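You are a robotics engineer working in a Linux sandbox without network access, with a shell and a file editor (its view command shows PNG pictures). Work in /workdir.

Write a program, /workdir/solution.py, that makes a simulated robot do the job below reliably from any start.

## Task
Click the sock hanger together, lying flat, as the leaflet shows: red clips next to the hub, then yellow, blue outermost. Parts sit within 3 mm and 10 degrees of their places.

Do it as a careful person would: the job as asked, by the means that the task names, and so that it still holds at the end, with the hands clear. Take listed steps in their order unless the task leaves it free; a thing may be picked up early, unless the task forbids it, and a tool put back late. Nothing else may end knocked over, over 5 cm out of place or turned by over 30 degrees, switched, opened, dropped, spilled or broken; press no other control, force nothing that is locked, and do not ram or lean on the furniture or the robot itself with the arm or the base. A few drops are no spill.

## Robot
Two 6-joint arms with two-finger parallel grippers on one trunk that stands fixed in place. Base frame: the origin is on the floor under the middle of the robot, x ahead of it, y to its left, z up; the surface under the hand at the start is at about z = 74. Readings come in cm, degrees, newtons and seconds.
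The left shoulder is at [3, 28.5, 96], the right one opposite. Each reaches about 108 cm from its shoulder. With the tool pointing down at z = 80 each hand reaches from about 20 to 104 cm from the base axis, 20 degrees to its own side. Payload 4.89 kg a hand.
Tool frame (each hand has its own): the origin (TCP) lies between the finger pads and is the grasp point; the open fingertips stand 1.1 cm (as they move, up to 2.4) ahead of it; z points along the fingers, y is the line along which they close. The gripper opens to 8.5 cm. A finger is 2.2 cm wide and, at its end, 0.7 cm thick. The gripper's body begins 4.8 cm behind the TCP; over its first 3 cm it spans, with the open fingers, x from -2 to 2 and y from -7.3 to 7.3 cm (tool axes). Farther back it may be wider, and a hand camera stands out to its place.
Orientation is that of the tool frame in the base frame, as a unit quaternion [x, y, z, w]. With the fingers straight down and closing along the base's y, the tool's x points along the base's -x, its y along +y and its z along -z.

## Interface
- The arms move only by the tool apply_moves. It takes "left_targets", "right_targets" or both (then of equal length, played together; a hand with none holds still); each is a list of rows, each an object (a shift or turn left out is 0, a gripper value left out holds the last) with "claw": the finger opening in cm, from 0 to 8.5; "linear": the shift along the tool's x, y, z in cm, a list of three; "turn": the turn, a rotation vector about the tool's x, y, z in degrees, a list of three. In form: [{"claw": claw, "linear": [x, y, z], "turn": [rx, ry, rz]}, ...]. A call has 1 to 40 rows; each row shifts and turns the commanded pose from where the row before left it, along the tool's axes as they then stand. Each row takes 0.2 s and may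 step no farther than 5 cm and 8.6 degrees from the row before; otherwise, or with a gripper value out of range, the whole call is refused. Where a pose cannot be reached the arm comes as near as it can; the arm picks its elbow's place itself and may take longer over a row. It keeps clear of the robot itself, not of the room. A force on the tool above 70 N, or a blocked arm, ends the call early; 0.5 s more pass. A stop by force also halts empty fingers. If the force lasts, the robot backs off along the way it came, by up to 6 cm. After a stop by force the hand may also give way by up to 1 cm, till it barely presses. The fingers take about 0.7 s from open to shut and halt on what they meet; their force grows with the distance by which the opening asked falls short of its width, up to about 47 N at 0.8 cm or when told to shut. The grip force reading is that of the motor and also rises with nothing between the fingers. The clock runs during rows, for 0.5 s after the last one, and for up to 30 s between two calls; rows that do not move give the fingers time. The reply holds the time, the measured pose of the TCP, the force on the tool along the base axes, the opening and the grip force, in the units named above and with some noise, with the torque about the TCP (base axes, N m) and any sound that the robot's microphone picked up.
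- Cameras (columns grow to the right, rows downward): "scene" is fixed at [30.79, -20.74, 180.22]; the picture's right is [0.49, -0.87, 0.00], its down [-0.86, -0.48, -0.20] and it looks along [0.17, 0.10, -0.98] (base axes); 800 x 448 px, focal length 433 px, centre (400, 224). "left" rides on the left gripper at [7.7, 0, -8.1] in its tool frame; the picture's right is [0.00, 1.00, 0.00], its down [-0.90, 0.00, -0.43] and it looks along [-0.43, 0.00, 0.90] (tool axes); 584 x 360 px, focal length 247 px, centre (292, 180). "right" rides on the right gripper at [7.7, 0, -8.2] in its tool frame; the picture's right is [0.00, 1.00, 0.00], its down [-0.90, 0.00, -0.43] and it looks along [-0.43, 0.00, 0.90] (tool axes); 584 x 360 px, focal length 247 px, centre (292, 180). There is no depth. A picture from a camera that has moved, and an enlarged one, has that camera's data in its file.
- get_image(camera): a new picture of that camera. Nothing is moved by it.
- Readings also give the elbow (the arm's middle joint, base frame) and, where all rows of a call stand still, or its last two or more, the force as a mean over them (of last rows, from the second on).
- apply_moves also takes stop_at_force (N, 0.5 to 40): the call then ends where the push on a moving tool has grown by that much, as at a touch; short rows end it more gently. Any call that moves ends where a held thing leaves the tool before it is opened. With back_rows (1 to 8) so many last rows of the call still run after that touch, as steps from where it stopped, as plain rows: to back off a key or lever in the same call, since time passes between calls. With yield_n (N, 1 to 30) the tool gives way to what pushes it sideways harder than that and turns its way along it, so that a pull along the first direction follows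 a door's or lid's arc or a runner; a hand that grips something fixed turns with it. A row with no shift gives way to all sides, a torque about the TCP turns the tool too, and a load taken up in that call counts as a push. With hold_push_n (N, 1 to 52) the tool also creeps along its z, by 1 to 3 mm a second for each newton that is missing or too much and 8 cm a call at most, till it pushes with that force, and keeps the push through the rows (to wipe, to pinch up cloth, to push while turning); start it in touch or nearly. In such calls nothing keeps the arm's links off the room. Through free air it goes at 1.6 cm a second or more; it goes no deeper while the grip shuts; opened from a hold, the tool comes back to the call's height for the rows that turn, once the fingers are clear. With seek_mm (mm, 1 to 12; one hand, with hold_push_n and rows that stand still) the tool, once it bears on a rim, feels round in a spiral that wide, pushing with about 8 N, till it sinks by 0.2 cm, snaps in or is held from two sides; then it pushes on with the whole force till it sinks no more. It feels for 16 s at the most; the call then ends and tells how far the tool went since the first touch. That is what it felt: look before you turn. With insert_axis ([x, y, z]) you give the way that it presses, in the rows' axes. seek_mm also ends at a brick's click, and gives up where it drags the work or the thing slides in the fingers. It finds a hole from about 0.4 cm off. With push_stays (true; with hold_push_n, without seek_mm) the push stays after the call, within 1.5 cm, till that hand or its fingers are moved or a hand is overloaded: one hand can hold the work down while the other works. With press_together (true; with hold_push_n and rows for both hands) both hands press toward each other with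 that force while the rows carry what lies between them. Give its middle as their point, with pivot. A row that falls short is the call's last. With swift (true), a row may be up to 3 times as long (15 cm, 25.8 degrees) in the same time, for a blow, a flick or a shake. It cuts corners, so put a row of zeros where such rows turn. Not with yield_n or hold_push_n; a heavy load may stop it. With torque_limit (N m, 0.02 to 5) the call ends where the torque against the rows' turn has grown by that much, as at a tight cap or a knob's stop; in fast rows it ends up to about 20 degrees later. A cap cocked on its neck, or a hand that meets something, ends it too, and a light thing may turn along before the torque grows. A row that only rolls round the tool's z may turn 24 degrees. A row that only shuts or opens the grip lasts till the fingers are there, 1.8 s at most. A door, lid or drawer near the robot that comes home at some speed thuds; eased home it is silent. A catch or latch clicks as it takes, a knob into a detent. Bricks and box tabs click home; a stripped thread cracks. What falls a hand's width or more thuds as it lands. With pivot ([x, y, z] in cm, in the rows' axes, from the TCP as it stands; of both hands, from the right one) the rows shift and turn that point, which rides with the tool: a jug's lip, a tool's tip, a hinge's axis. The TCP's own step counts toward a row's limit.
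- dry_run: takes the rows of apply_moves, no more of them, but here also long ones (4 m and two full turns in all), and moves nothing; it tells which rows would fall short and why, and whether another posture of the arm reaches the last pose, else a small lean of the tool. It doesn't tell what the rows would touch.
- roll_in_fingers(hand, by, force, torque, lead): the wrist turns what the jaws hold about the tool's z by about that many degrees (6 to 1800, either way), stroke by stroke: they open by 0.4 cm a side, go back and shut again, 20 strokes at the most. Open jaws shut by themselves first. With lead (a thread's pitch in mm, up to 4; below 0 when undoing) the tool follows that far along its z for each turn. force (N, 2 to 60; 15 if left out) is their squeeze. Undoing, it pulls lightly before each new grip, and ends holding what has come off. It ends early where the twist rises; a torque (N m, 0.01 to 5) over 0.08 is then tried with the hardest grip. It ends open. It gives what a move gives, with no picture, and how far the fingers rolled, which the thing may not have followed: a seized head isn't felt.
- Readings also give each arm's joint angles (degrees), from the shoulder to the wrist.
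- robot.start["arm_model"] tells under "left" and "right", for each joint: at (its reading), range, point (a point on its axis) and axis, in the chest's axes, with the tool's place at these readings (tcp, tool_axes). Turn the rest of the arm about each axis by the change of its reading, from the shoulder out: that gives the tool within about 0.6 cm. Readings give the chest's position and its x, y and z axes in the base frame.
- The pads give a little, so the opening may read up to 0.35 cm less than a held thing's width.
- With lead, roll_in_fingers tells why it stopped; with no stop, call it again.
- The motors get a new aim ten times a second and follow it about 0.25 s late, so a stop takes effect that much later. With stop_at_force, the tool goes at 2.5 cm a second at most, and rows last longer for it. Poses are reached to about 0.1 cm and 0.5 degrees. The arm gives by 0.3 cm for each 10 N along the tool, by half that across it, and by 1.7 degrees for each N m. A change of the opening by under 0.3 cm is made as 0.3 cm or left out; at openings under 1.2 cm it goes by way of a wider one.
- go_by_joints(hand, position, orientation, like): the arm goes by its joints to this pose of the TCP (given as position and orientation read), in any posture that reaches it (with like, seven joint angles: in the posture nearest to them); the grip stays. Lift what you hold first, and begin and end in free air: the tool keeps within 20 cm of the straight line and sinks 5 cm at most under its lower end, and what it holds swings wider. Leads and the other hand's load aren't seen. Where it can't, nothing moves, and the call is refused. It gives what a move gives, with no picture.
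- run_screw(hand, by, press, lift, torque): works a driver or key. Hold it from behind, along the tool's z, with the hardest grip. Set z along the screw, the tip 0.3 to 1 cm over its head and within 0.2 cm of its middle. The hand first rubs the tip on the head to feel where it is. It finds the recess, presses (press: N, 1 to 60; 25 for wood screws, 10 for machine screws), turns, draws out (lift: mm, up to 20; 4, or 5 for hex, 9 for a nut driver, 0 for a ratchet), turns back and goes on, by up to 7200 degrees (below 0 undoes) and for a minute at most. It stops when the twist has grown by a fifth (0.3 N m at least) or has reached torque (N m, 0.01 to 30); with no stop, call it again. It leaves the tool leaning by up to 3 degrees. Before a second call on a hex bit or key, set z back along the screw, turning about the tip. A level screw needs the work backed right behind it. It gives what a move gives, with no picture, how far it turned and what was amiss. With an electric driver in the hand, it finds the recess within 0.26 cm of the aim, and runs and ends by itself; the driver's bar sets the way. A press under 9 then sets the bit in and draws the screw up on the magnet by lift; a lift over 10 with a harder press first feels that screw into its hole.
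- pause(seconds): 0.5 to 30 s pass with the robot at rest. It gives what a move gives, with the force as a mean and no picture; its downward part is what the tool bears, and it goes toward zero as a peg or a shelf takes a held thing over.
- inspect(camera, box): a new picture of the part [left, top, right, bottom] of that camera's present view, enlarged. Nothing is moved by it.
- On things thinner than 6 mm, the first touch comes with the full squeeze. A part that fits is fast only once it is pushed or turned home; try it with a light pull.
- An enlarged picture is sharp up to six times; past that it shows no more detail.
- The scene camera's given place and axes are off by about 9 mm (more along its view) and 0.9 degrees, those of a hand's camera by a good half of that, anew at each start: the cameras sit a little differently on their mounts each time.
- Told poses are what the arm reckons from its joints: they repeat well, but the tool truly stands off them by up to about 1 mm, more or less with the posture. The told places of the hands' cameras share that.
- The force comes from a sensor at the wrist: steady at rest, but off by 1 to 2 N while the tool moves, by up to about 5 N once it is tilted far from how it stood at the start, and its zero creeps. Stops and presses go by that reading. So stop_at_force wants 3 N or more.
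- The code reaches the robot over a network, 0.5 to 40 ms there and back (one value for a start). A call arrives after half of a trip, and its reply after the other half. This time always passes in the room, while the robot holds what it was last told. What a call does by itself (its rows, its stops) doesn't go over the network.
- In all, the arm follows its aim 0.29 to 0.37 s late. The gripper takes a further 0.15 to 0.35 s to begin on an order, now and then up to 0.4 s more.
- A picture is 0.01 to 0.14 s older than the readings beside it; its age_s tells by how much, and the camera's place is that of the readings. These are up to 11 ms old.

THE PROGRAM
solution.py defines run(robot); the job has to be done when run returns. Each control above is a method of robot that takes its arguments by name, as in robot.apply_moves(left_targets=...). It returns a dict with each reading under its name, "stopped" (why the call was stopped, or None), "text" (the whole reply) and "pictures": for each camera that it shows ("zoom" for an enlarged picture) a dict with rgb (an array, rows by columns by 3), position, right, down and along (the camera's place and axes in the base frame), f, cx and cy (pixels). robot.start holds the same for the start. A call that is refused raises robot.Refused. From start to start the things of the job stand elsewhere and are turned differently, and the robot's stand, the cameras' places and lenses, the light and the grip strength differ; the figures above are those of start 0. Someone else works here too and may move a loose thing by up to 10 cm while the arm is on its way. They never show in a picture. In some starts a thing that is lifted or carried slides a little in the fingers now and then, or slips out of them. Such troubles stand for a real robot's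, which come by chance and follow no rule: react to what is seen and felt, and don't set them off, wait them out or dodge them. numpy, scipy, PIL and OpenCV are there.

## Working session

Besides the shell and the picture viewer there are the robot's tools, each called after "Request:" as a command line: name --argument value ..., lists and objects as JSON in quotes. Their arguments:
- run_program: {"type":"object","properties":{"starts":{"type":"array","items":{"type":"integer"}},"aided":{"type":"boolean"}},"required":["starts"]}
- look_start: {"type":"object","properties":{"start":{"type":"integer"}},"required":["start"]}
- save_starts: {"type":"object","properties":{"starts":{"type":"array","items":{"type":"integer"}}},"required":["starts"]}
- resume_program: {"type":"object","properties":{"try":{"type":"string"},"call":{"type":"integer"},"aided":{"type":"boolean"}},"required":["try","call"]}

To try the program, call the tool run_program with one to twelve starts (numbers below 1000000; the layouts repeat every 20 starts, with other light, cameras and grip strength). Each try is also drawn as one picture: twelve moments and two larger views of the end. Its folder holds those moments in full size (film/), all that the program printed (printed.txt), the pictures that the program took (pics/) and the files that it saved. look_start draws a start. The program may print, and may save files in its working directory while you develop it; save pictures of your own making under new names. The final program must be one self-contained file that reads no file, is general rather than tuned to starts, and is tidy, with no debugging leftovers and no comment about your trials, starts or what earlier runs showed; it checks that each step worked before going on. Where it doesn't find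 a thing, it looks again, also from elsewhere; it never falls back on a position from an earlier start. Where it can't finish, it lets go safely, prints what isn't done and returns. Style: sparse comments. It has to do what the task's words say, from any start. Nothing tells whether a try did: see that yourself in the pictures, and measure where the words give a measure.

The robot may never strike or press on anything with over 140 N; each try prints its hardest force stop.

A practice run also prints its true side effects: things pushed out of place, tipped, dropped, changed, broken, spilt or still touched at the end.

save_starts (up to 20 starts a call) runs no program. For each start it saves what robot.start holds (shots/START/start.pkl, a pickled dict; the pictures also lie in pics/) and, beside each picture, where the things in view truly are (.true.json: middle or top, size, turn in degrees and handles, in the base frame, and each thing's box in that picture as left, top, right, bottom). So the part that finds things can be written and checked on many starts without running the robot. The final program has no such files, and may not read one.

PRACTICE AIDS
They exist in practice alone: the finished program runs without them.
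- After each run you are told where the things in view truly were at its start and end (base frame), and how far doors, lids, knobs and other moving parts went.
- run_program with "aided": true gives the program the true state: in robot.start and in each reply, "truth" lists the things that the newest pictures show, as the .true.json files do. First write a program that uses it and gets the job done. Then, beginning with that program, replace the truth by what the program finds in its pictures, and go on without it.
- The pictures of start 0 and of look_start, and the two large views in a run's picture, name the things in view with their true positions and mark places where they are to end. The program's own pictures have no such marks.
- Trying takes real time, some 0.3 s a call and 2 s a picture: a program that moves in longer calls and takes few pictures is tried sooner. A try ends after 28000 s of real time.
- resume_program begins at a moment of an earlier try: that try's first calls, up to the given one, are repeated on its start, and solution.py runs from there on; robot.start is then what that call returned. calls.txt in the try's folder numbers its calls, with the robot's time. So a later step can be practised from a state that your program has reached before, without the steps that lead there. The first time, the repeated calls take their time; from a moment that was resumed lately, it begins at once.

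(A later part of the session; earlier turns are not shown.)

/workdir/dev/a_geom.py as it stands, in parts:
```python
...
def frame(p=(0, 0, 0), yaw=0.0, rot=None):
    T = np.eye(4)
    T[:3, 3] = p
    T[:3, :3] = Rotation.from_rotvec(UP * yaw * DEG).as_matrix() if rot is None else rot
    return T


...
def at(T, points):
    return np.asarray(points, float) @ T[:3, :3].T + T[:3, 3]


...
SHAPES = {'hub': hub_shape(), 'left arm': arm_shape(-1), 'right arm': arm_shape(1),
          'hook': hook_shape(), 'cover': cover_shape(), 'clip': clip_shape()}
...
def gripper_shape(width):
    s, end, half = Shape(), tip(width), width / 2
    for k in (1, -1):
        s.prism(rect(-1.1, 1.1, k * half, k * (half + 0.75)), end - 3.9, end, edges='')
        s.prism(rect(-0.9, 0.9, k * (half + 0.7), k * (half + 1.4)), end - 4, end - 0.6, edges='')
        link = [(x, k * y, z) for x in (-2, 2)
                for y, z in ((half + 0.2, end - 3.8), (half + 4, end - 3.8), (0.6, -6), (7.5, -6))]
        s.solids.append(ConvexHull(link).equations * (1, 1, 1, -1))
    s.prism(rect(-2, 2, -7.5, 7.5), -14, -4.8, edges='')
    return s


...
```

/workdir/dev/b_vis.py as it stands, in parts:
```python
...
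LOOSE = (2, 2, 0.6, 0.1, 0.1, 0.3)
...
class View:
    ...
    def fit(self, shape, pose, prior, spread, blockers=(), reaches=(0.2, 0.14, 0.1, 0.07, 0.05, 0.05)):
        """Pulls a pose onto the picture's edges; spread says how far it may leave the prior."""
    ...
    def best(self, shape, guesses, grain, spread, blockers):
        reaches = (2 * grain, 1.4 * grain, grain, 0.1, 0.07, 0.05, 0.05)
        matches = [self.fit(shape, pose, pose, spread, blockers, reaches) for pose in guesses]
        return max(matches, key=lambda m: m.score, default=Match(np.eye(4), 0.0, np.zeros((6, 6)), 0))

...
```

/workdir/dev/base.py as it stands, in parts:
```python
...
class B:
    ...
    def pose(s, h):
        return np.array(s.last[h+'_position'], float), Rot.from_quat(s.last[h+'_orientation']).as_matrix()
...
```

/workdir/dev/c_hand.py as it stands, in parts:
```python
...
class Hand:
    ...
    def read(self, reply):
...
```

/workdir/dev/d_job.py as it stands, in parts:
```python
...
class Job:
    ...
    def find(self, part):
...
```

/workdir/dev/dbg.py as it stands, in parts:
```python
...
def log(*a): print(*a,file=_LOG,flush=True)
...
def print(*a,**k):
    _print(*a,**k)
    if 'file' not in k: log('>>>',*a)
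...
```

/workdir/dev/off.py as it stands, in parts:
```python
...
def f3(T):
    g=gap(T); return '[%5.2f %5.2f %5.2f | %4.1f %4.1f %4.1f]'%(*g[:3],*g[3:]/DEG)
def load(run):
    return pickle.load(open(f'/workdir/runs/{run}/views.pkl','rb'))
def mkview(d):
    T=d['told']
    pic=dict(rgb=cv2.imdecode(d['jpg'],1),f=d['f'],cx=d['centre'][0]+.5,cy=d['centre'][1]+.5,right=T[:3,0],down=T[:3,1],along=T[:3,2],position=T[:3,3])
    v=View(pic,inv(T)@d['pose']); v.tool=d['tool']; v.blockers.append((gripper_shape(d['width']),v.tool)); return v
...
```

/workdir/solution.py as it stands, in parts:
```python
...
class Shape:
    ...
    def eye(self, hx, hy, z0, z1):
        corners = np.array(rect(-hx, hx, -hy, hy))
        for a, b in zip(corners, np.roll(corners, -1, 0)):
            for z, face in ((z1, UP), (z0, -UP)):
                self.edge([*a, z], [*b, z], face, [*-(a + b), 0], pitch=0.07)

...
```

View /tmp/s.png

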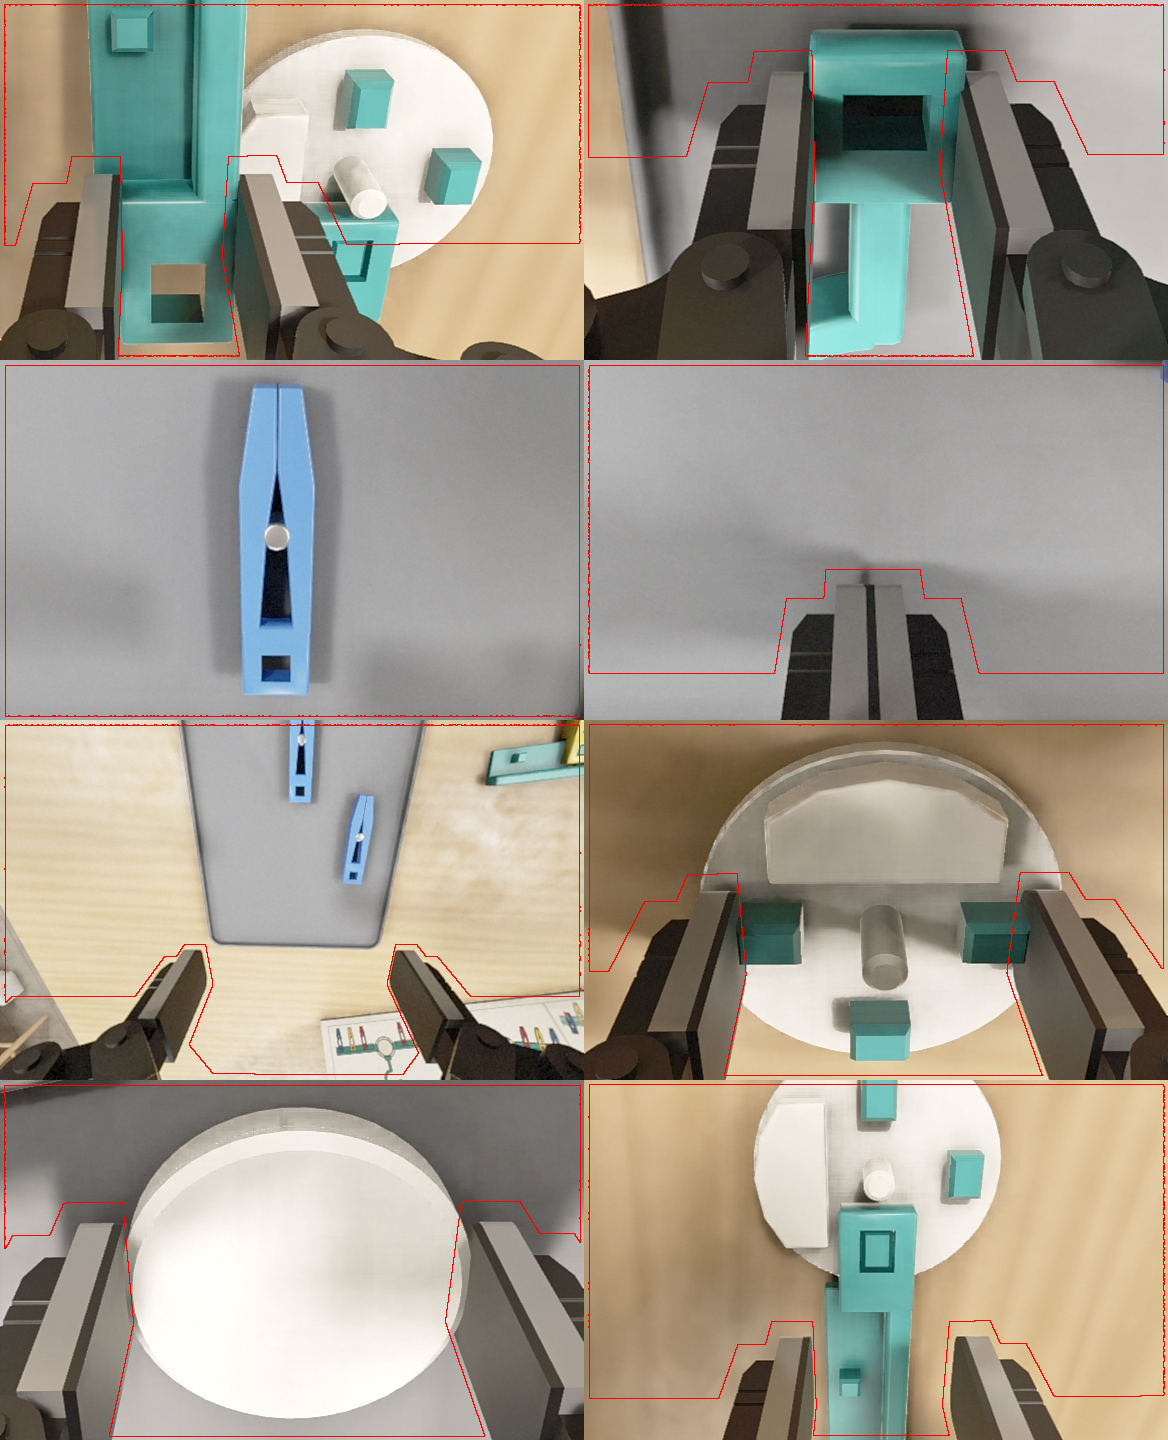

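```bash
cd /workdir && sed -i 's/link = \[(x, k \* y, z) for x in (-2, 2)/link = [(x, k * y, z) for x in (-1.5, 1.5)/' dev/a_geom.py && cat >> dev/off.py <<'E'
def entries(run):
    V={d['n']:d for d in load(run)}; out=[]
    for l in open(f'/workdir/runs/{run}/log.txt'):
        m=re.match(r'\s+ov(\d+) (\w+) (held )?(.+?) score ([\d.]+) n (\d+) moved \[(.*?)\]( at \[(.*?)\] yaw (\S+))?',l)
        if m:
            n=int(m[1]); k=max(j for j in V if j<=n)
            out.append(dict(n=n,who=m[2],held=bool(m[3]),kind=m[4],score=float(m[5]),d=V[k],pose=frame([float(x) for x in m[9].split()],float(m[10])) if m[8] else None))
    return out
E
cat > /tmp/t.py <<'E'
exec(open('/workdir/dev/off.py').read())
for run in sys.argv[1:]:
    print(run); held=None
    for e in entries(run):
        sh=SHAPES.get(e['kind'])
        if e['who']=='measure':
            v=mkview(e['d']); p=e['pose']; eye=v.pose[:3,3]; z=e['d']['table']+(0.5 if p[2,3]>74.25 else 0)
            c=at(p,sh.middle*(1,1,0)); p=frame((c-eye)*(z-c[2])/(c[2]-eye[2]))@p
            m=v.find(sh,p,0.5,spread=(2,2,.001,1e-4,1e-4,.3)); pose=m.pose
            m2=v.fit(sh,pose,pose,LOOSE)
            line='%3d %-9s %.2f/%.2f z%5.2f'%(e['n'],e['kind'],m.score,m2.score,m2.pose[2,3]-z)
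        elif e['held']:
            v=mkview(e['d'])
            if e['who']=='pick':
                m=v.best(sh,[pose],0.1,(.5,.5,.03,.01,.01,.1),()); held=inv(v.tool)@m.pose
                line+=' pick %.2f n%3d'%(m.score,m.count)
            else:
                g=v.tool@held
                a=v.best(sh,[g],0.1,(.05,.05,.02,.005,.005,.02),()); b=v.best(sh,[g],0.1,(.5,.5,.4,.1,.1,.1),())
                print(line,'| %.2f %.2f n%3d'%(a.score,b.score,b.count),f3(inv(g)@b.pose))
E
python3 /tmp/t.py 011_start17 011_start18 011_start3 011_start5
```

```text
011_start17
 24 right arm 0.98/0.98 z 0.01 pick 0.82 n186 | 0.96 0.97 n134 [ 0.05  0.00 -0.07 | -0.0 -0.3  0.7]
 33 left arm  0.96/0.96 z-0.00 pick 0.96 n170 | 0.94 0.95 n141 [-0.05  0.01 -0.06 |  0.1  0.5  0.2]
 39 hook      0.97/0.97 z-0.04 pick 0.83 n163 | 0.99 0.99 n145 [-0.01  0.03 -0.02 |  0.4  0.1  0.1]
 45 cover     1.00/1.00 z 0.06 pick 0.95 n136 | 0.85 0.88 n136 [ 0.00 -0.01  0.03 |  0.1  0.1  0.0]
 51 clip      0.88/0.91 z 0.03 pick 0.87 n171 | 0.93 0.94 n162 [-0.00 -0.02  0.02 |  0.3 -0.2  0.1]
 57 clip      0.84/0.85 z 0.02 pick 0.93 n171 | 0.72 0.93 n166 [ 0.01  0.04  0.02 |  4.1 -0.1 -0.3]
 63 clip      0.92/0.95 z 0.06 pick 0.91 n170 | 0.97 0.96 n168 [-0.00 -0.03  0.03 | -0.2 -0.2  0.0]
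 69 clip      0.94/0.93 z 0.06 pick 0.96 n172 | 0.96 0.96 n168 [ 0.01 -0.04  0.04 | -0.2 -0.3 -0.0]
 75 clip      0.92/0.93 z 0.02 pick 0.90 n171 | 0.98 0.98 n168 [-0.01 -0.01  0.01 | -0.1 -0.1  0.1]
 81 clip      0.86/0.88 z 0.02 pick 0.87 n172 | 0.95 0.95 n164 [ 0.00 -0.03  0.04 |  0.3 -0.2 -0.1]
011_start18
 25 right arm 0.94/0.94 z-0.07 pick 0.97 n176 | 0.95 0.96 n132 [ 0.06  0.02 -0.08 |  0.5 -0.8  0.1]
 31 left arm  0.94/0.92 z 0.02 pick 0.97 n174 | 0.57 0.98 n171 [ 0.10  0.02  0.07 |  0.4 -6.4  0.3]
 31 left arm  0.94/0.92 z 0.02 pick 0.97 n174 | 0.31 0.50 n179 [ 0.18  0.04 -0.37 |  1.6 -0.4  0.3]
 40 left arm  0.94/0.94 z-0.10 pick 0.97 n177 | 0.96 1.00 n132 [-0.06 -0.01 -0.09 | -0.2 -0.0 -0.0]
 46 hook      0.93/0.98 z-0.04 pick 0.90 n160 | 0.92 0.87 n144 [-0.00  0.09 -0.11 |  1.0  0.1 -0.0]
 53 hook      0.91/0.97 z-0.12 pick 0.89 n182 | 0.82 0.92 n157 [-0.01  0.11 -0.13 |  1.0  0.2  0.2]
 53 hook      0.91/0.97 z-0.12 pick 0.89 n182 | 0.77 0.88 n159 [-0.02  0.14 -0.16 |  2.0  1.0  0.2]
 53 hook      0.91/0.97 z-0.12 pick 0.89 n182 | 0.77 0.87 n159 [-0.01  0.14 -0.15 |  1.9  0.4  0.1]
 64 hook      0.88/0.93 z-0.10 pick 0.88 n185 | 0.84 0.88 n157 [ 0.00  0.11 -0.13 |  1.0 -0.3  0.1]
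 71 hook      0.91/0.95 z-0.09 pick 0.93 n183 | 0.82 0.89 n157 [-0.01  0.12 -0.13 |  1.1  0.9  0.2]
 77 cover     0.99/0.99 z 0.06 pick 0.93 n136 | 0.85 0.86 n136 [ 0.00 -0.02  0.04 | -0.1 -0.1 -0.0]
 83 clip      0.94/0.94 z 0.08 pick 0.94 n170 | 0.78 0.94 n163 [-0.01  0.03  0.02 |  2.8  0.5  0.2]
 89 clip      0.93/0.94 z 0.11 pick 0.94 n169 | 0.94 0.93 n167 [ 0.01 -0.01  0.01 |  0.4 -0.1 -0.1]
 95 clip      0.91/0.93 z 0.12 pick 0.94 n169 | 0.93 0.95 n165 [ 0.00 -0.06  0.07 |  0.2 -0.1  0.0]
101 clip      0.94/0.92 z 0.12 pick 0.91 n170 | 0.38 0.97 n161 [-0.01  0.08 -0.04 |  8.9  0.2  0.3]
111 clip      0.93/0.94 z 0.06 pick 0.91 n169 | 0.90 0.90 n165 [ 0.01 -0.02  0.03 |  0.5 -0.1 -0.1]
117 clip      0.96/0.96 z 0.05 pick 0.97 n169 | 0.81 0.97 n163 [ 0.02 -0.01  0.06 |  2.5 -0.5 -0.3]
011_start3
 23 right arm 0.95/0.96 z-0.06 pick 0.89 n179 | 0.68 1.00 n135 [-0.01 -0.00 -0.03 | -0.2  4.5 -0.1]
 29 left arm  0.95/0.95 z-0.02 pick 0.99 n175 | 0.99 0.99 n172 [ 0.03 -0.00 -0.03 | -0.0 -0.1  0.1]
 35 hook      0.97/0.97 z-0.07 pick 0.84 n182 | 0.98 0.92 n158 [-0.01  0.08 -0.10 |  0.8  0.4 -0.0]
 35 hook      0.97/0.97 z-0.07 pick 0.84 n182 | 0.94 0.93 n161 [ 0.00  0.08 -0.10 |  0.7 -0.1 -0.1]
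 35 hook      0.97/0.97 z-0.07 pick 0.84 n182 | 0.90 0.94 n161 [ 0.00  0.09 -0.10 |  1.5 -0.3 -0.1]
 46 hook      0.94/0.96 z-0.05 pick 0.91 n185 | 0.95 0.94 n158 [-0.00  0.08 -0.08 |  0.8  0.3  0.1]
 52 cover     0.81/0.81 z 0.04 pick 0.90 n133 | 0.83 0.86 n133 [ 0.00 -0.02  0.03 |  0.0 -0.1 -0.0]
 58 clip      0.84/0.87 z 0.10 pick 0.95 n169 | 0.93 0.93 n163 [ 0.01  0.00 -0.01 |  0.5  0.2 -0.2]
 64 clip      0.91/0.92 z 0.06 pick 0.96 n169 | 0.94 0.93 n161 [-0.01  0.03 -0.03 |  0.7  0.3  0.1]
 70 clip      0.81/0.85 z 0.12 pick 0.90 n169 | 0.94 0.94 n161 [-0.00 -0.04  0.04 | -0.4  0.3 -0.0]
 76 clip      0.80/0.88 z 0.14 pick 0.96 n167 | 0.90 0.93 n162 [ 0.01 -0.07  0.07 | -0.2 -0.4 -0.1]
 82 clip      0.92/0.92 z 0.06 pick 0.96 n169 | 0.91 0.91 n162 [ 0.01  0.01 -0.01 |  0.3 -0.3 -0.1]
 88 clip      0.88/0.92 z 0.09 pick 0.93 n169 | 0.91 0.89 n161 [-0.01 -0.02  0.04 |  1.0  0.2  0.2]
011_start5
 28 right arm 0.97/0.97 z-0.04 pick 0.94 n177 | 0.96 0.96 n138 [ 0.03 -0.00 -0.02 | -0.2 -0.2 -0.1]
 34 left arm  0.93/0.92 z 0.01 pick 0.99 n174 | 0.95 0.95 n171 [-0.01 -0.00  0.01 | -0.1 -0.2  0.0]
 34 left arm  0.93/0.92 z 0.01 pick 0.99 n174 | 0.80 0.98 n161 [-0.04  0.00 -0.01 | -0.4  1.9  0.4]
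 42 hook      0.96/0.97 z-0.02 pick 0.86 n183 | 0.99 0.99 n157 [ 0.00  0.05 -0.07 |  0.4 -0.3  0.1]
 48 cover     1.00/1.00 z 0.04 pick 0.92 n138 | 0.81 0.84 n138 [ 0.00 -0.01  0.02 |  0.1  0.0  0.0]
 54 clip      0.92/0.92 z 0.08 pick 0.96 n170 | 0.94 0.96 n164 [ 0.01 -0.03  0.04 |  0.2 -0.3 -0.1]
 60 clip      0.93/0.95 z 0.08 pick 0.96 n170 | 0.95 0.94 n166 [-0.01 -0.02  0.02 |  0.3  0.1  0.1]
 66 clip      0.92/0.91 z 0.10 pick 0.97 n170 | 0.96 0.96 n166 [-0.02 -0.05  0.07 |  0.1  0.6  0.0]
 72 clip      0.94/0.94 z 0.08 pick 0.98 n168 | 0.96 0.95 n164 [ 0.00 -0.05  0.06 |  0.0 -0.0 -0.1]
 78 clip      0.92/0.92 z 0.03 pick 0.96 n170 | 0.96 0.99 n164 [-0.00 -0.03  0.04 |  0.4  0.1 -0.0]
 84 clip      0.95/0.96 z 0.04 pick 0.98 n170 | 0.94 0.93 n164 [ 0.01 -0.03  0.03 |  0.2 -0.1 -0.1]
```

```bash
cd /workdir && cat mk.sh && cat dev/a_geom.py && cat dev/b_vis.py
```

```text
#!/bin/bash
cd /workdir
if [ "$1" = final ]; then cat dev/a_geom.py dev/b_vis.py dev/c_hand.py dev/d_job.py > solution.py
else cat dev/a_geom.py dev/b_vis.py dev/c_hand.py dev/d_job.py dev/dbg.py $@ > solution.py; fi
python3 -m py_compile solution.py && wc -l solution.py
"""Clicks the sock hanger together. Lengths are in cm, forces in N; poses are 4x4 matrices."""
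import copy

import cv2
import numpy as np
from numpy.linalg import inv, norm
from scipy.optimize import least_squares
from scipy.spatial import ConvexHull
from scipy.spatial.transform import Rotation

UP = np.array([0.0, 0.0, 1.0])
DOWN = np.diag([-1.0, 1.0, -1.0, 1.0])
DEG = np.pi / 180


def unit(v):
    v = np.asarray(v, float)
    return v / (norm(v, axis=-1, keepdims=True) + 1e-12)


def frame(p=(0, 0, 0), yaw=0.0, rot=None):
    T = np.eye(4)
    T[:3, 3] = p
    T[:3, :3] = Rotation.from_rotvec(UP * yaw * DEG).as_matrix() if rot is None else rot
    return T


def nudge(d):
    return frame(d[:3], rot=Rotation.from_rotvec(d[3:]).as_matrix())


def spin(axis, degrees):
    return frame(rot=Rotation.from_euler(axis, degrees, degrees=True).as_matrix())


def gap(T):
    return np.r_[T[:3, 3], Rotation.from_matrix(T[:3, :3]).as_rotvec()]


def at(T, points):
    return np.asarray(points, float) @ T[:3, :3].T + T[:3, 3]


def raised(T, dz):
    return frame((0, 0, dz)) @ T


def yaw_of(T):
    return np.arctan2(T[1, 0] - T[0, 1], T[0, 0] + T[1, 1]) / DEG


def tilt_of(T):
    return np.arccos(np.clip(T[2, 2], -1, 1)) / DEG


def levelled(T, z):
    return frame((*T[:2, 3], z), yaw_of(T))


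def about(point, turn):
    return frame(point) @ turn @ frame(-np.asarray(point))


def wrap(degrees):
    return (degrees + 180) % 360 - 180


def rect(x0, x1, y0, y1):
    (x0, x1), (y0, y1) = sorted((x0, x1)), sorted((y0, y1))
    return [(x0, y0), (x1, y0), (x1, y1), (x0, y1)]


# ---------------------------------------------------------------- shapes of the parts

class Shape:
    """Points on a part's edges, with the faces that meet there, and its convex pieces."""

    def __init__(self):
        self.rows, self.solids, self.outlines = [], [], []

    def edge(self, a, b, n1, n2, rounding=0.0, pitch=0.15):
        a, b = np.array(a, float), np.array(b, float)
        length = norm(b - a)
        n = max(1, round((length - 2 * rounding) / (pitch if length < 4 else 2 * pitch)))
        end = min(0.3, (rounding + 0.04) / length)
        for t in end + (1 - 2 * end) * (np.arange(n) + 0.5) / n:
            self.rows.append(np.r_[a + t * (b - a), unit(b - a), unit(n1), unit(n2), rounding])

    def ring(self, centre, radius, n1, n2, n, rounding=0.0, arc=(0, 360)):
        for a in (arc[0] + (arc[1] - arc[0]) * (np.arange(n) + 0.5) / n) * DEG:
            out = np.array([np.cos(a), np.sin(a), 0])
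            faces = [unit(k[0] * out + k[1] * UP) for k in (n1, n2)]
            self.rows.append(np.r_[centre + radius * out, np.cross(UP, out), faces[0], faces[1], rounding])

    def prism(self, poly, z0, z1, rounding=0.0, inset=0.0, edges='top bottom posts', roof=(0, 1)):
        low = np.c_[np.array(poly, float), np.full(len(poly), z0)]
        out = np.cross(unit(np.roll(low, -1, 0) - low), UP)
        before = np.roll(out, 1, 0)
        high = low + UP * (z1 - z0) - inset * (out + before) / (1 + (out * before).sum(1))[:, None]
        side = unit(out * (z1 - z0) + UP * inset)
        for i in range(len(low)):
            j = (i + 1) % len(low)
            if 'top' in edges:
                self.edge(high[i], high[j], out[i] * roof[0] + UP * roof[1], side[i], rounding)
            if 'bottom' in edges:
                self.edge(low[i], low[j], -UP, side[i], rounding)
            if 'posts' in edges:
                self.edge(low[i], high[i], side[i - 1], side[i], rounding)
        self.solids.append(np.r_[np.c_[side, (side * low).sum(1)], [[0, 0, 1, z1], [0, 0, -1, -z0]]])
        self.outlines.append(np.r_[low, high])

    def stud(self, x, y, hx, hy, z0, z1, z2, chamfer):
        base = rect(x - hx, x + hx, y - hy, y + hy)
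        self.prism(base, z0, z1, roof=(z2 - z1, chamfer))
        self.prism(base, z1, z2, inset=chamfer, edges='top')

    def tab(self, x0, x1, y0, y1, hx, hy, z0, z1):
        """A block with an eye through it at the origin."""
        self.prism(rect(x0, x1, y0, y1), z0, z1, 0.1)
        self.solids.pop()
        for bar in ((x0, -hx, y0, y1), (hx, x1, y0, y1), (x0, x1, y0, -hy), (x0, x1, hy, y1)):
            self.prism(rect(*bar), z0, z1, edges='')
        corners = np.array(rect(-hx, hx, -hy, hy))
        for a, b in zip(corners, np.roll(corners, -1, 0)):
            for z, face in ((z1, UP), (z0, -UP)):
                self.edge([*a, z], [*b, z], face, [*-(a + b), 0], pitch=0.07)

    def disc(self, radius, z0, z1, n, chamfer=0.0):
        self.ring(UP * z0, radius, (0, -1), (1, 0), n)
        self.ring(UP * (z1 - chamfer), radius, (1, 0), (1, 1) if chamfer else (0, 1), n)
        if chamfer:
            self.ring(UP * z1, radius - chamfer, (0, 1), (1, 1), n)
        a = np.arange(16) * np.pi / 8
        self.prism(radius * np.c_[np.cos(a), np.sin(a)], z0, z1 - chamfer, edges='')

    def finish(self, skin):
        rows = np.array(self.rows)
        self.point, self.along, self.n1, self.n2 = (rows[:, k:k + 3] for k in (0, 3, 6, 9))
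        self.rounding = rows[:, 12]
        self.corners = np.concatenate(self.outlines)
        self.middle = (self.corners.min(0) + self.corners.max(0)) / 2
        self.radius = norm((self.corners - self.middle)[:, :2], axis=1).max()
        self.skin = np.array(skin, float).reshape(-1, 3)
        return self


def joined(pieces):
    s = Shape()
    for shape, T in pieces:
        turn = T[:3, :3].T
        s.rows += list(np.c_[at(T, shape.point), shape.along @ turn, shape.n1 @ turn, shape.n2 @ turn, shape.rounding])
        s.solids += [np.c_[p[:, :3] @ turn, p[:, 3] + p[:, :3] @ turn @ T[:3, 3]] for p in shape.solids]
        s.outlines += [at(T, outline) for outline in shape.outlines]
    return s.finish([])


def hub_shape():
    s = Shape()
    s.disc(3.5, 0, 0.445, 72)
    s.disc(0.4, 0.445, 2.1, 12, 0.12)
    studs = [(2.1, 0), (-2.1, 0), (0, 2.4)]
    for x, y in studs:
        s.stud(x, y, 0.6, 0.45, 0.445, 1.16, 1.35, 0.115)
    s.prism([(2, -1.4), (-2, -1.4), (-2, -2.6), (-1.07, -3.15), (0, -3.34), (1.07, -3.15), (2, -2.6)], 0.445, 1.42, 0.1)
    return s.finish([(x + d, y, 1.35) for x, y in studs for d in (-0.2, 0, 0.2)])


def arm_shape(side):
    s = Shape()
    s.tab(*sorted((-1.2 * side, 2 * side)), -1.1, 1.1, 0.65, 0.5, 0.49, 1.4)
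    near, far = 1.6 * side, 15.8 * side
    s.prism(rect(near, far, -1.6, 1.08), 0, 0.46, 0.1, edges='bottom')
    s.edge((near, -1.6, 0.46), (far, -1.6, 0.46), UP, (0, -1, 0), 0.1)
    s.edge((far, -1.6, 0.46), (far, 0.3, 0.46), UP, (side, 0, 0), 0.1)
    s.edge((near, -1.6, 0.46), (near, -1.1, 0.46), UP, (-side, 0, 0), 0.1)
    s.prism(rect(1.9 * side, far, 0.32, 1.08), 0, 1.35, 0.1, edges='top posts')
    for x in (5, 9.5, 14):
        s.stud(x * side, -0.8, 0.354, 0.354, 0.46, 1.035, 1.19, 0.1)
    return s.finish([(x * side, 0.7, 1.35) for x in (-0.9, 1.2, 3.3, 7.2, 11.7, 15)])


def hook_shape():
    s = Shape()
    s.tab(-1.15, 1.15, -1.15, 1.6, 0.65, 0.5, 0.49, 1.4)
    s.prism(rect(-0.49, 0.49, 1.5, 5.08), 0.03, 1.14, 0.1)
    for z, k in ((0, -1), (1.14, 1)):
        s.ring((0, 7.2, z), 2.9, (1, 0), (0, k), 50, 0.1, (-75, 170))
        s.ring((0, 7.2, z), 2.0, (-1, 0), (0, k), 40, 0.1, (-80, 170))
    arc = np.linspace(-90, 174, 12) * DEG
    for a, b in zip(arc, arc[1:]):
        piece = ((2.05, a), (2.9, a), (2.9, b), (2.05, b))
        s.prism([(r * np.cos(t), 7.2 + r * np.sin(t)) for r, t in piece], 0, 1.14, edges='')
    return s.finish([(2.45 * np.cos(t), 7.2 + 2.45 * np.sin(t), 1.14) for t in arc[:-1]] + [(0, y, 1.14) for y in (1, 2, 3)])


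def cover_shape():
    s = Shape()
    s.disc(2.7, 0, 1.01, 72, 0.2)
    return s.finish([(x, y, 1) for x in (-1.3, 0, 1.3) for y in (-1.3, 0, 1.3)])


def clip_shape():
    s = Shape()
    s.tab(-0.9, 0.9, -1.2, 0.85, 0.4, 0.4, 0.47, 1.16)
    s.prism([(0.895, -1.1), (-0.895, -1.1), (-0.895, -4.82), (-0.54, -7), (0.54, -7), (0.895, -4.82)], 0, 1.16)
    for k in (1, -1):
        for z, face in ((1.16, UP), (0, -UP)):
            s.edge((0.466 * k, -1.1, z), (0.25 * k, -3.3, z), face, (-k, 0, 0))
    s.ring((0, -3.6, 1.16), 0.32, (1, 0), (0, 1), 12)
    return s.finish([(x, y, 1.16) for x in (-0.6, 0.6) for y in (0.6, -0.7, -2.5, -3.5, -4.5)])


SHAPES = {'hub': hub_shape(), 'left arm': arm_shape(-1), 'right arm': arm_shape(1),
          'hook': hook_shape(), 'cover': cover_shape(), 'clip': clip_shape()}


def tip(width):
    """How far the fingertips stand ahead of the TCP at this opening."""
    return np.sqrt(5.75 ** 2 - (width / 2 - 0.55) ** 2) - 3.32


def gripper_shape(width):
    s, end, half = Shape(), tip(width), width / 2
    for k in (1, -1):
        s.prism(rect(-1.1, 1.1, k * half, k * (half + 0.75)), end - 3.9, end, edges='')
        s.prism(rect(-0.9, 0.9, k * (half + 0.7), k * (half + 1.4)), end - 4, end - 0.6, edges='')
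        link = [(x, k * y, z) for x in (-1.5, 1.5)
                for y, z in ((half + 0.2, end - 3.8), (half + 4, end - 3.8), (0.6, -6), (7.5, -6))]
        s.solids.append(ConvexHull(link).equations * (1, 1, 1, -1))
    s.prism(rect(-2, 2, -7.5, 7.5), -14, -4.8, edges='')
    return s


def blocked(points, eye, solids, grow=0.0):
    """Which of the points the solids hide from the eye."""
    hit, ray = np.zeros(len(points), bool), eye - points
    for planes in solids:
        room, rate = planes[:, 3] + grow - points @ planes[:, :3].T, ray @ planes[:, :3].T
        t = room / np.where(np.abs(rate) < 1e-9, 1e-9, rate)
        hit |= np.where(rate < 0, t, 0).max(1) < np.where(rate >= 0, t, 1).min(1)
    return hit


# ---------------------------------------------------------------- seeing

CELL = 0.25
FLAT = (2, 2, 0.1, 0.01, 0.01, 0.3)
LOOSE = (2, 2, 0.6, 0.1, 0.1, 0.3)
GRID = np.dstack(np.meshgrid(np.arange(20, 105, CELL), np.arange(-75, 75, CELL), indexing='ij'))


def square(side):
    return np.ones((side, side), np.uint8)


def stamp(pieces, size=GRID.shape[:2], origin=GRID[0, 0]):
    """The cells that these shapes cover, seen from above."""
    canvas = np.zeros(size, np.uint8)
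    for shape, pose in pieces:
        for outline in shape.outlines:
            corners = np.round((at(pose, outline)[:, :2] - origin)[:, ::-1] / CELL * 8).astype(np.int32)
            cv2.fillConvexPoly(canvas, cv2.convexHull(corners), 1, shift=3)
    return canvas


def read_map(cells, points):
    k = np.clip(np.round((points[..., :2] - GRID[0, 0]) / CELL).astype(int), 0, np.array(cells.shape) - 1)
    return cells[k[..., 0], k[..., 1]]


def tint(rgb, colour):
    """How strongly pixels show a colour; near zero or below for wood and grey."""
    r, g, b = np.moveaxis(np.asarray(rgb, np.float32), -1, 0)
    light = np.maximum(np.maximum(r, g), b) + 25
    if colour == 'teal':
        return (g - r - np.maximum(b - g, 0) - np.maximum(g - b, 0) / 2) / light
    if colour == 'blue':
        return (np.minimum(b - r, 2 * (b - g))) / light
    if colour == 'red':
        return (r - g - np.abs(g - b)) / light
    if colour == 'yellow':
        return (g - b - 1.5 * np.abs(r - g)) / light
    dark = np.minimum(r, b) + 25
    return np.log(dark / 280) / 2 + 0.6 * dark / light


class View:
    """A picture with its camera's pose, and the shapes that stand in the way."""

    def __init__(self, picture, fix, blockers=()):
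        self.rgb, self.f = picture['rgb'], picture['f']
        self.centre = np.array([picture['cx'], picture['cy']]) - 0.5
        axes = np.array([picture['right'], picture['down'], picture['along']]).T
        self.told = frame(picture['position'], rot=Rotation.from_matrix(axes).as_matrix())
        self.pose = self.told @ fix
        self.blockers = list(blockers)
        c = self.rgb.astype(np.float32)
        self.tones = cv2.GaussianBlur(np.dstack(
            [c.mean(2), 1.5 * (c[..., 0] - c[..., 1]), 1.5 * (c[..., 2] - c[..., :2].mean(2))]), (0, 0), 0.8)

    def pixel(self, in_camera):
        return self.f * in_camera[..., :2] / np.maximum(in_camera[..., 2:], 0.5) + self.centre

    def project(self, points):
        return self.pixel(at(inv(self.pose), points))

    def scale(self, point):
        return self.f / max(1.0, at(inv(self.pose), point)[2])

    def shows(self, points, blockers=()):
        u, (h, w) = self.project(points), self.rgb.shape[:2]
        ok = (u[:, 0] > 4) & (u[:, 0] < w - 5) & (u[:, 1] > 4) & (u[:, 1] < h - 5)
        for shape, pose in [*self.blockers, *blockers]:
            back = inv(pose)
            ok[ok] = ~blocked(at(back, points[ok]), at(back, self.pose[:3, 3]), shape.solids, 0.08)
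        return ok

    def edges(self, shape, pose, blockers=()):
        """The edge points that should show: in the part's frame, in the picture, and their normals there."""
        to_camera = inv(self.pose) @ pose
        eye = inv(to_camera)[:3, 3]
        sight = unit(eye - shape.point)
        f1, f2 = (sight * shape.n1).sum(1), (sight * shape.n2).sum(1)
        rim, ridge = (f1 > 0) != (f2 > 0), unit(shape.n1 + shape.n2)
        ok = (np.maximum(f1, f2) > 0.12) & (rim | (shape.rounding == 0))
        ok[ok] = ~blocked((shape.point + 0.03 * ridge + 0.02 * sight)[ok], eye, shape.solids)
        graze = unit(np.cross(shape.along, sight))
        graze *= np.sign((graze * ridge).sum(1))[:, None]
        points = shape.point + shape.rounding[:, None] * (graze - shape.n1 - shape.n2)
        ok[ok] = self.shows(at(pose, points[ok]), blockers)
        u = self.pixel(at(to_camera, points[ok]))
        t = unit(self.pixel(at(to_camera, (points + 0.01 * shape.along)[ok])) - u)
        return points[ok], u, np.c_[-t[:, 1], t[:, 0]]

    def steps(self, u, normal, reach):
        """Offset and strength of the likeliest step in tone along each normal."""
        k = int(np.ceil(reach)) + 2
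        s, side = np.arange(-k, k + 1.0), normal[:, ::-1] * (-1, 1)
        profile = 0
        for shift in (-2, 0, 2):
            grid = ((u + shift * side)[:, None] + s[:, None] * normal[:, None]).astype(np.float32)
            profile = profile + cv2.remap(self.tones, grid, None, cv2.INTER_LINEAR, borderMode=cv2.BORDER_REPLICATE)
        slope = norm(profile[:, 2:] - profile[:, :-2], axis=2) / 6
        a, b, c, s = slope[:, :-2], slope[:, 1:-1], slope[:, 2:], s[2:-2]
        merit = np.where((b >= a) & (b > c) & (b > 2), np.sqrt(b) * np.exp(-(s / reach) ** 2), 0)
        pick = np.arange(len(u)), merit.argmax(1)
        a, b, c = a[pick], b[pick], c[pick]
        return s[pick[1]] + np.clip((a - c) / 2 / np.minimum(a - 2 * b + c, -1e-6), -0.5, 0.5), b * (merit[pick] > 0)

    def colour_at(self, shape, pose, blockers=()):
        points = at(pose, shape.skin)
        u = np.round(self.project(points[self.shows(points, blockers)])).astype(int)
        return np.median(self.rgb[u[:, 1], u[:, 0]], axis=0) if len(u) else None

    def scan(self, shape, guess, shifts, turns, grain, blockers=(), keep=3):
        """The poses, among these shifts and turns of a guess, whose edges best match the picture."""
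        blur = max(0.8, 0.5 * grain * self.scale(at(guess, shape.middle)))
        smooth = cv2.GaussianBlur(self.tones, (0, 0), blur)
        gx, gy = (cv2.Sobel(smooth, cv2.CV_32F, *d) * (blur + 0.6) / 8 for d in ((1, 0), (0, 1)))
        tensor = np.dstack([(gx * gx - gy * gy).sum(2), 2 * (gx * gy).sum(2)])
        found = []
        for turn in turns:
            pose = turn @ guess
            points, _, n = self.edges(shape, pose, blockers)
            if len(points) < 20:
                continue
            every = slice(None, None, 1 + len(points) // 250)
            points, n = at(pose, points[every]), n[every]
            grid = self.project(points[None] + shifts[:, None]).astype(np.float32)
            t = cv2.remap(tensor, grid, None, cv2.INTER_LINEAR)
            across = t[..., 0] * (n[:, 0] ** 2 - n[:, 1] ** 2) + t[..., 1] * 2 * n[:, 0] * n[:, 1]
            across = np.sqrt(np.maximum(across, 0))
            merit = (across / (across + 10)).mean(1)
            found += [(merit[k], frame(shifts[k]) @ pose) for k in np.argsort(-merit)[:12]]
        best = []
        for _, pose in sorted(found, key=lambda item: -item[0]):
            if all(norm(at(pose, shape.corners) - at(other, shape.corners), axis=1).mean() > 2.5 * grain for other in best):
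                best.append(pose)
            if len(best) == keep:
                break
        return best

    def fit(self, shape, pose, prior, spread, blockers=(), reaches=(0.2, 0.14, 0.1, 0.07, 0.05, 0.05)):
        """Pulls a pose onto the picture's edges; spread says how far it may leave the prior."""
        stiff = np.diag(np.asarray(spread, float) ** -2)
        for reach in reaches:
            points, u, n = self.edges(shape, pose, blockers)
            if len(points) < 20:
                return Match(pose, 0.0, np.zeros((6, 6)), len(points))
            to_camera = inv(self.pose) @ pose
            q = at(to_camera, points)
            k = self.f / np.median(q[:, 2])
            offset, strength = self.steps(u, n, max(1.5, reach * k))
            pull = (np.c_[n, -(n * q[:, :2]).sum(1) / q[:, 2]] * self.f / q[:, 2:]) @ to_camera[:3, :3]
            J, move, soft = np.c_[pull, np.cross(points, pull)], np.zeros(6), max(0.7, 0.3 * reach * k)
            for power in (0.5, 0.5, 1, 2, 2):
                w = np.minimum(strength / 12, 1) / (1 + ((offset - J @ move) / soft) ** 2) ** power / (3 * soft) ** 2
                info = J.T @ (w[:, None] * J)
                move = np.linalg.solve(info + stiff, J.T @ (w * offset) - stiff @ gap(inv(prior) @ pose))
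            pose = pose @ nudge(move)
        agree = (strength > 0) & (np.abs(offset - J @ move) < max(1.0, 0.025 * k))
        return Match(pose, agree.mean(), info, len(points))

    def best(self, shape, guesses, grain, spread, blockers):
        reaches = (2 * grain, 1.4 * grain, grain, 0.1, 0.07, 0.05, 0.05)
        matches = [self.fit(shape, pose, pose, spread, blockers, reaches) for pose in guesses]
        return max(matches, key=lambda m: m.score, default=Match(np.eye(4), 0.0, np.zeros((6, 6)), 0))

    def find(self, shape, guess, span=0.8, yaws=(0, -3, 3), spread=FLAT, blockers=()):
        """The best match for a part that lies about as guessed."""
        middle = at(guess, shape.middle)
        grain = max(0.1, span / 12, 1.5 / self.scale(middle))
        line = np.arange(-np.ceil(span / grain), np.ceil(span / grain) + 1) * grain
        shifts = np.array([(x, y, 0) for x in line for y in line])
        turns = [about(middle, frame(yaw=yaw)) for yaw in yaws]
        return self.best(shape, self.scan(shape, guess, shifts, turns, grain, blockers), grain, spread, blockers)

    def find_held(self, shape, held):
        """The best match for a part between the pads, which it may have slid or pivoted along."""
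        guess, spread = self.tool @ held, (0.5, 0.5, 0.4, 0.1, 0.1, 0.1)
        match = self.best(shape, [guess], 0.1, spread, ())
        if match.score < 0.9:
            line = np.arange(-12, 13) * 0.12
            shifts = np.array([(x, 0, z) for x in line for z in line[8:]]) @ self.tool[:3, :3].T
            turns = [self.tool @ spin('y', pitch) @ inv(self.tool) for pitch in range(-30, 31, 3)]
            other = self.best(shape, self.scan(shape, guess, shifts, turns, 0.12, keep=5), 0.12, spread, ())
            match = max(match, other, key=lambda m: m.score)
        return match

    def plan(self, z):
        """The picture laid out on the grid at this height, and the cells that it shows."""
        points = np.dstack([GRID, np.full(GRID.shape[:2], z)])
        rgb = cv2.remap(self.rgb, self.project(points).astype(np.float32), None, cv2.INTER_LINEAR)
        seen = self.shows(points[::2, ::2].reshape(-1, 3)).reshape(len(GRID) // 2, -1).astype(np.uint8)
        return rgb, cv2.erode(cv2.resize(seen, GRID.shape[1::-1]), square(3)) > 0

    def spot(self, shape, colour, z, ignore, keep=3):
        """Rough poses where the picture has this colour in this outline, likeliest first."""
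        rgb, seen = self.plan(z + 0.8)
        seen &= ~ignore
        if seen.sum() < 500:
            return []
        shade = tint(rgb, colour)
        usual = np.median(shade[seen])
        shade = np.clip(shade - (usual if colour == 'white' else max(usual, 0.03)), 0, 0.6 if colour == 'white' else 0.3) * seen
        half = int(shape.radius / CELL) + 6
        poses = [frame(yaw=yaw) @ frame(-shape.middle * (1, 1, 0))
                 for yaw in np.linspace(0, 360, 1 if colour == 'white' else int(9 * shape.radius), endpoint=False)]
        top, which = np.full(seen.shape, -1.0), np.zeros(seen.shape, int)
        for k, pose in enumerate(poses):
            inside = stamp([(shape, pose)], (2 * half + 1,) * 2, -half * CELL)
            ring = cv2.dilate(inside, square(7)) - cv2.dilate(inside, square(3))
            merit = cv2.filter2D(shade, -1, inside / inside.sum() - ring / ring.sum())
            which[merit > top] = k
            top = np.maximum(top, merit)
        found = []
        while len(found) < keep and top.max() > 0.045:
            cell = np.unravel_index(top.argmax(), top.shape)
            found.append((top[cell], frame((*GRID[cell], z)) @ poses[which[cell]]))
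            top[cv2.dilate(stamp([(shape, found[-1][1])]), square(9)) > 0] = -1
        return found

    def wood(self, z):
        """The cells that show the table top's warm colour, and those where an edge runs."""
        rgb, seen = self.plan(z)
        c = cv2.GaussianBlur(rgb.astype(np.float32), (0, 0), 1.2)
        fingers = (c.max(2) < 55) & (cv2.erode(seen.astype(np.uint8), square(33)) == 0)
        seen = cv2.erode((seen & ~fingers).astype(np.uint8), square(13)) > 0
        warmth = (c[..., 0] + c[..., 1] - 2 * c[..., 2]) / (c[..., 0] + c[..., 1] + 30)
        light = np.log(c.mean(2) + 20)
        slope = np.hypot(cv2.Sobel(light, cv2.CV_32F, 1, 0), cv2.Sobel(light, cv2.CV_32F, 0, 1)) / 8
        usual = np.percentile(warmth[seen & (norm(GRID - (58, 0), axis=2) < 30)], 70)
        return seen & (warmth > 0.7 * usual), seen & (slope > 0.07)


class Match:
    def __init__(self, pose, score, info, count):
        self.pose, self.score, self.info, self.count = pose, score, info, count
```

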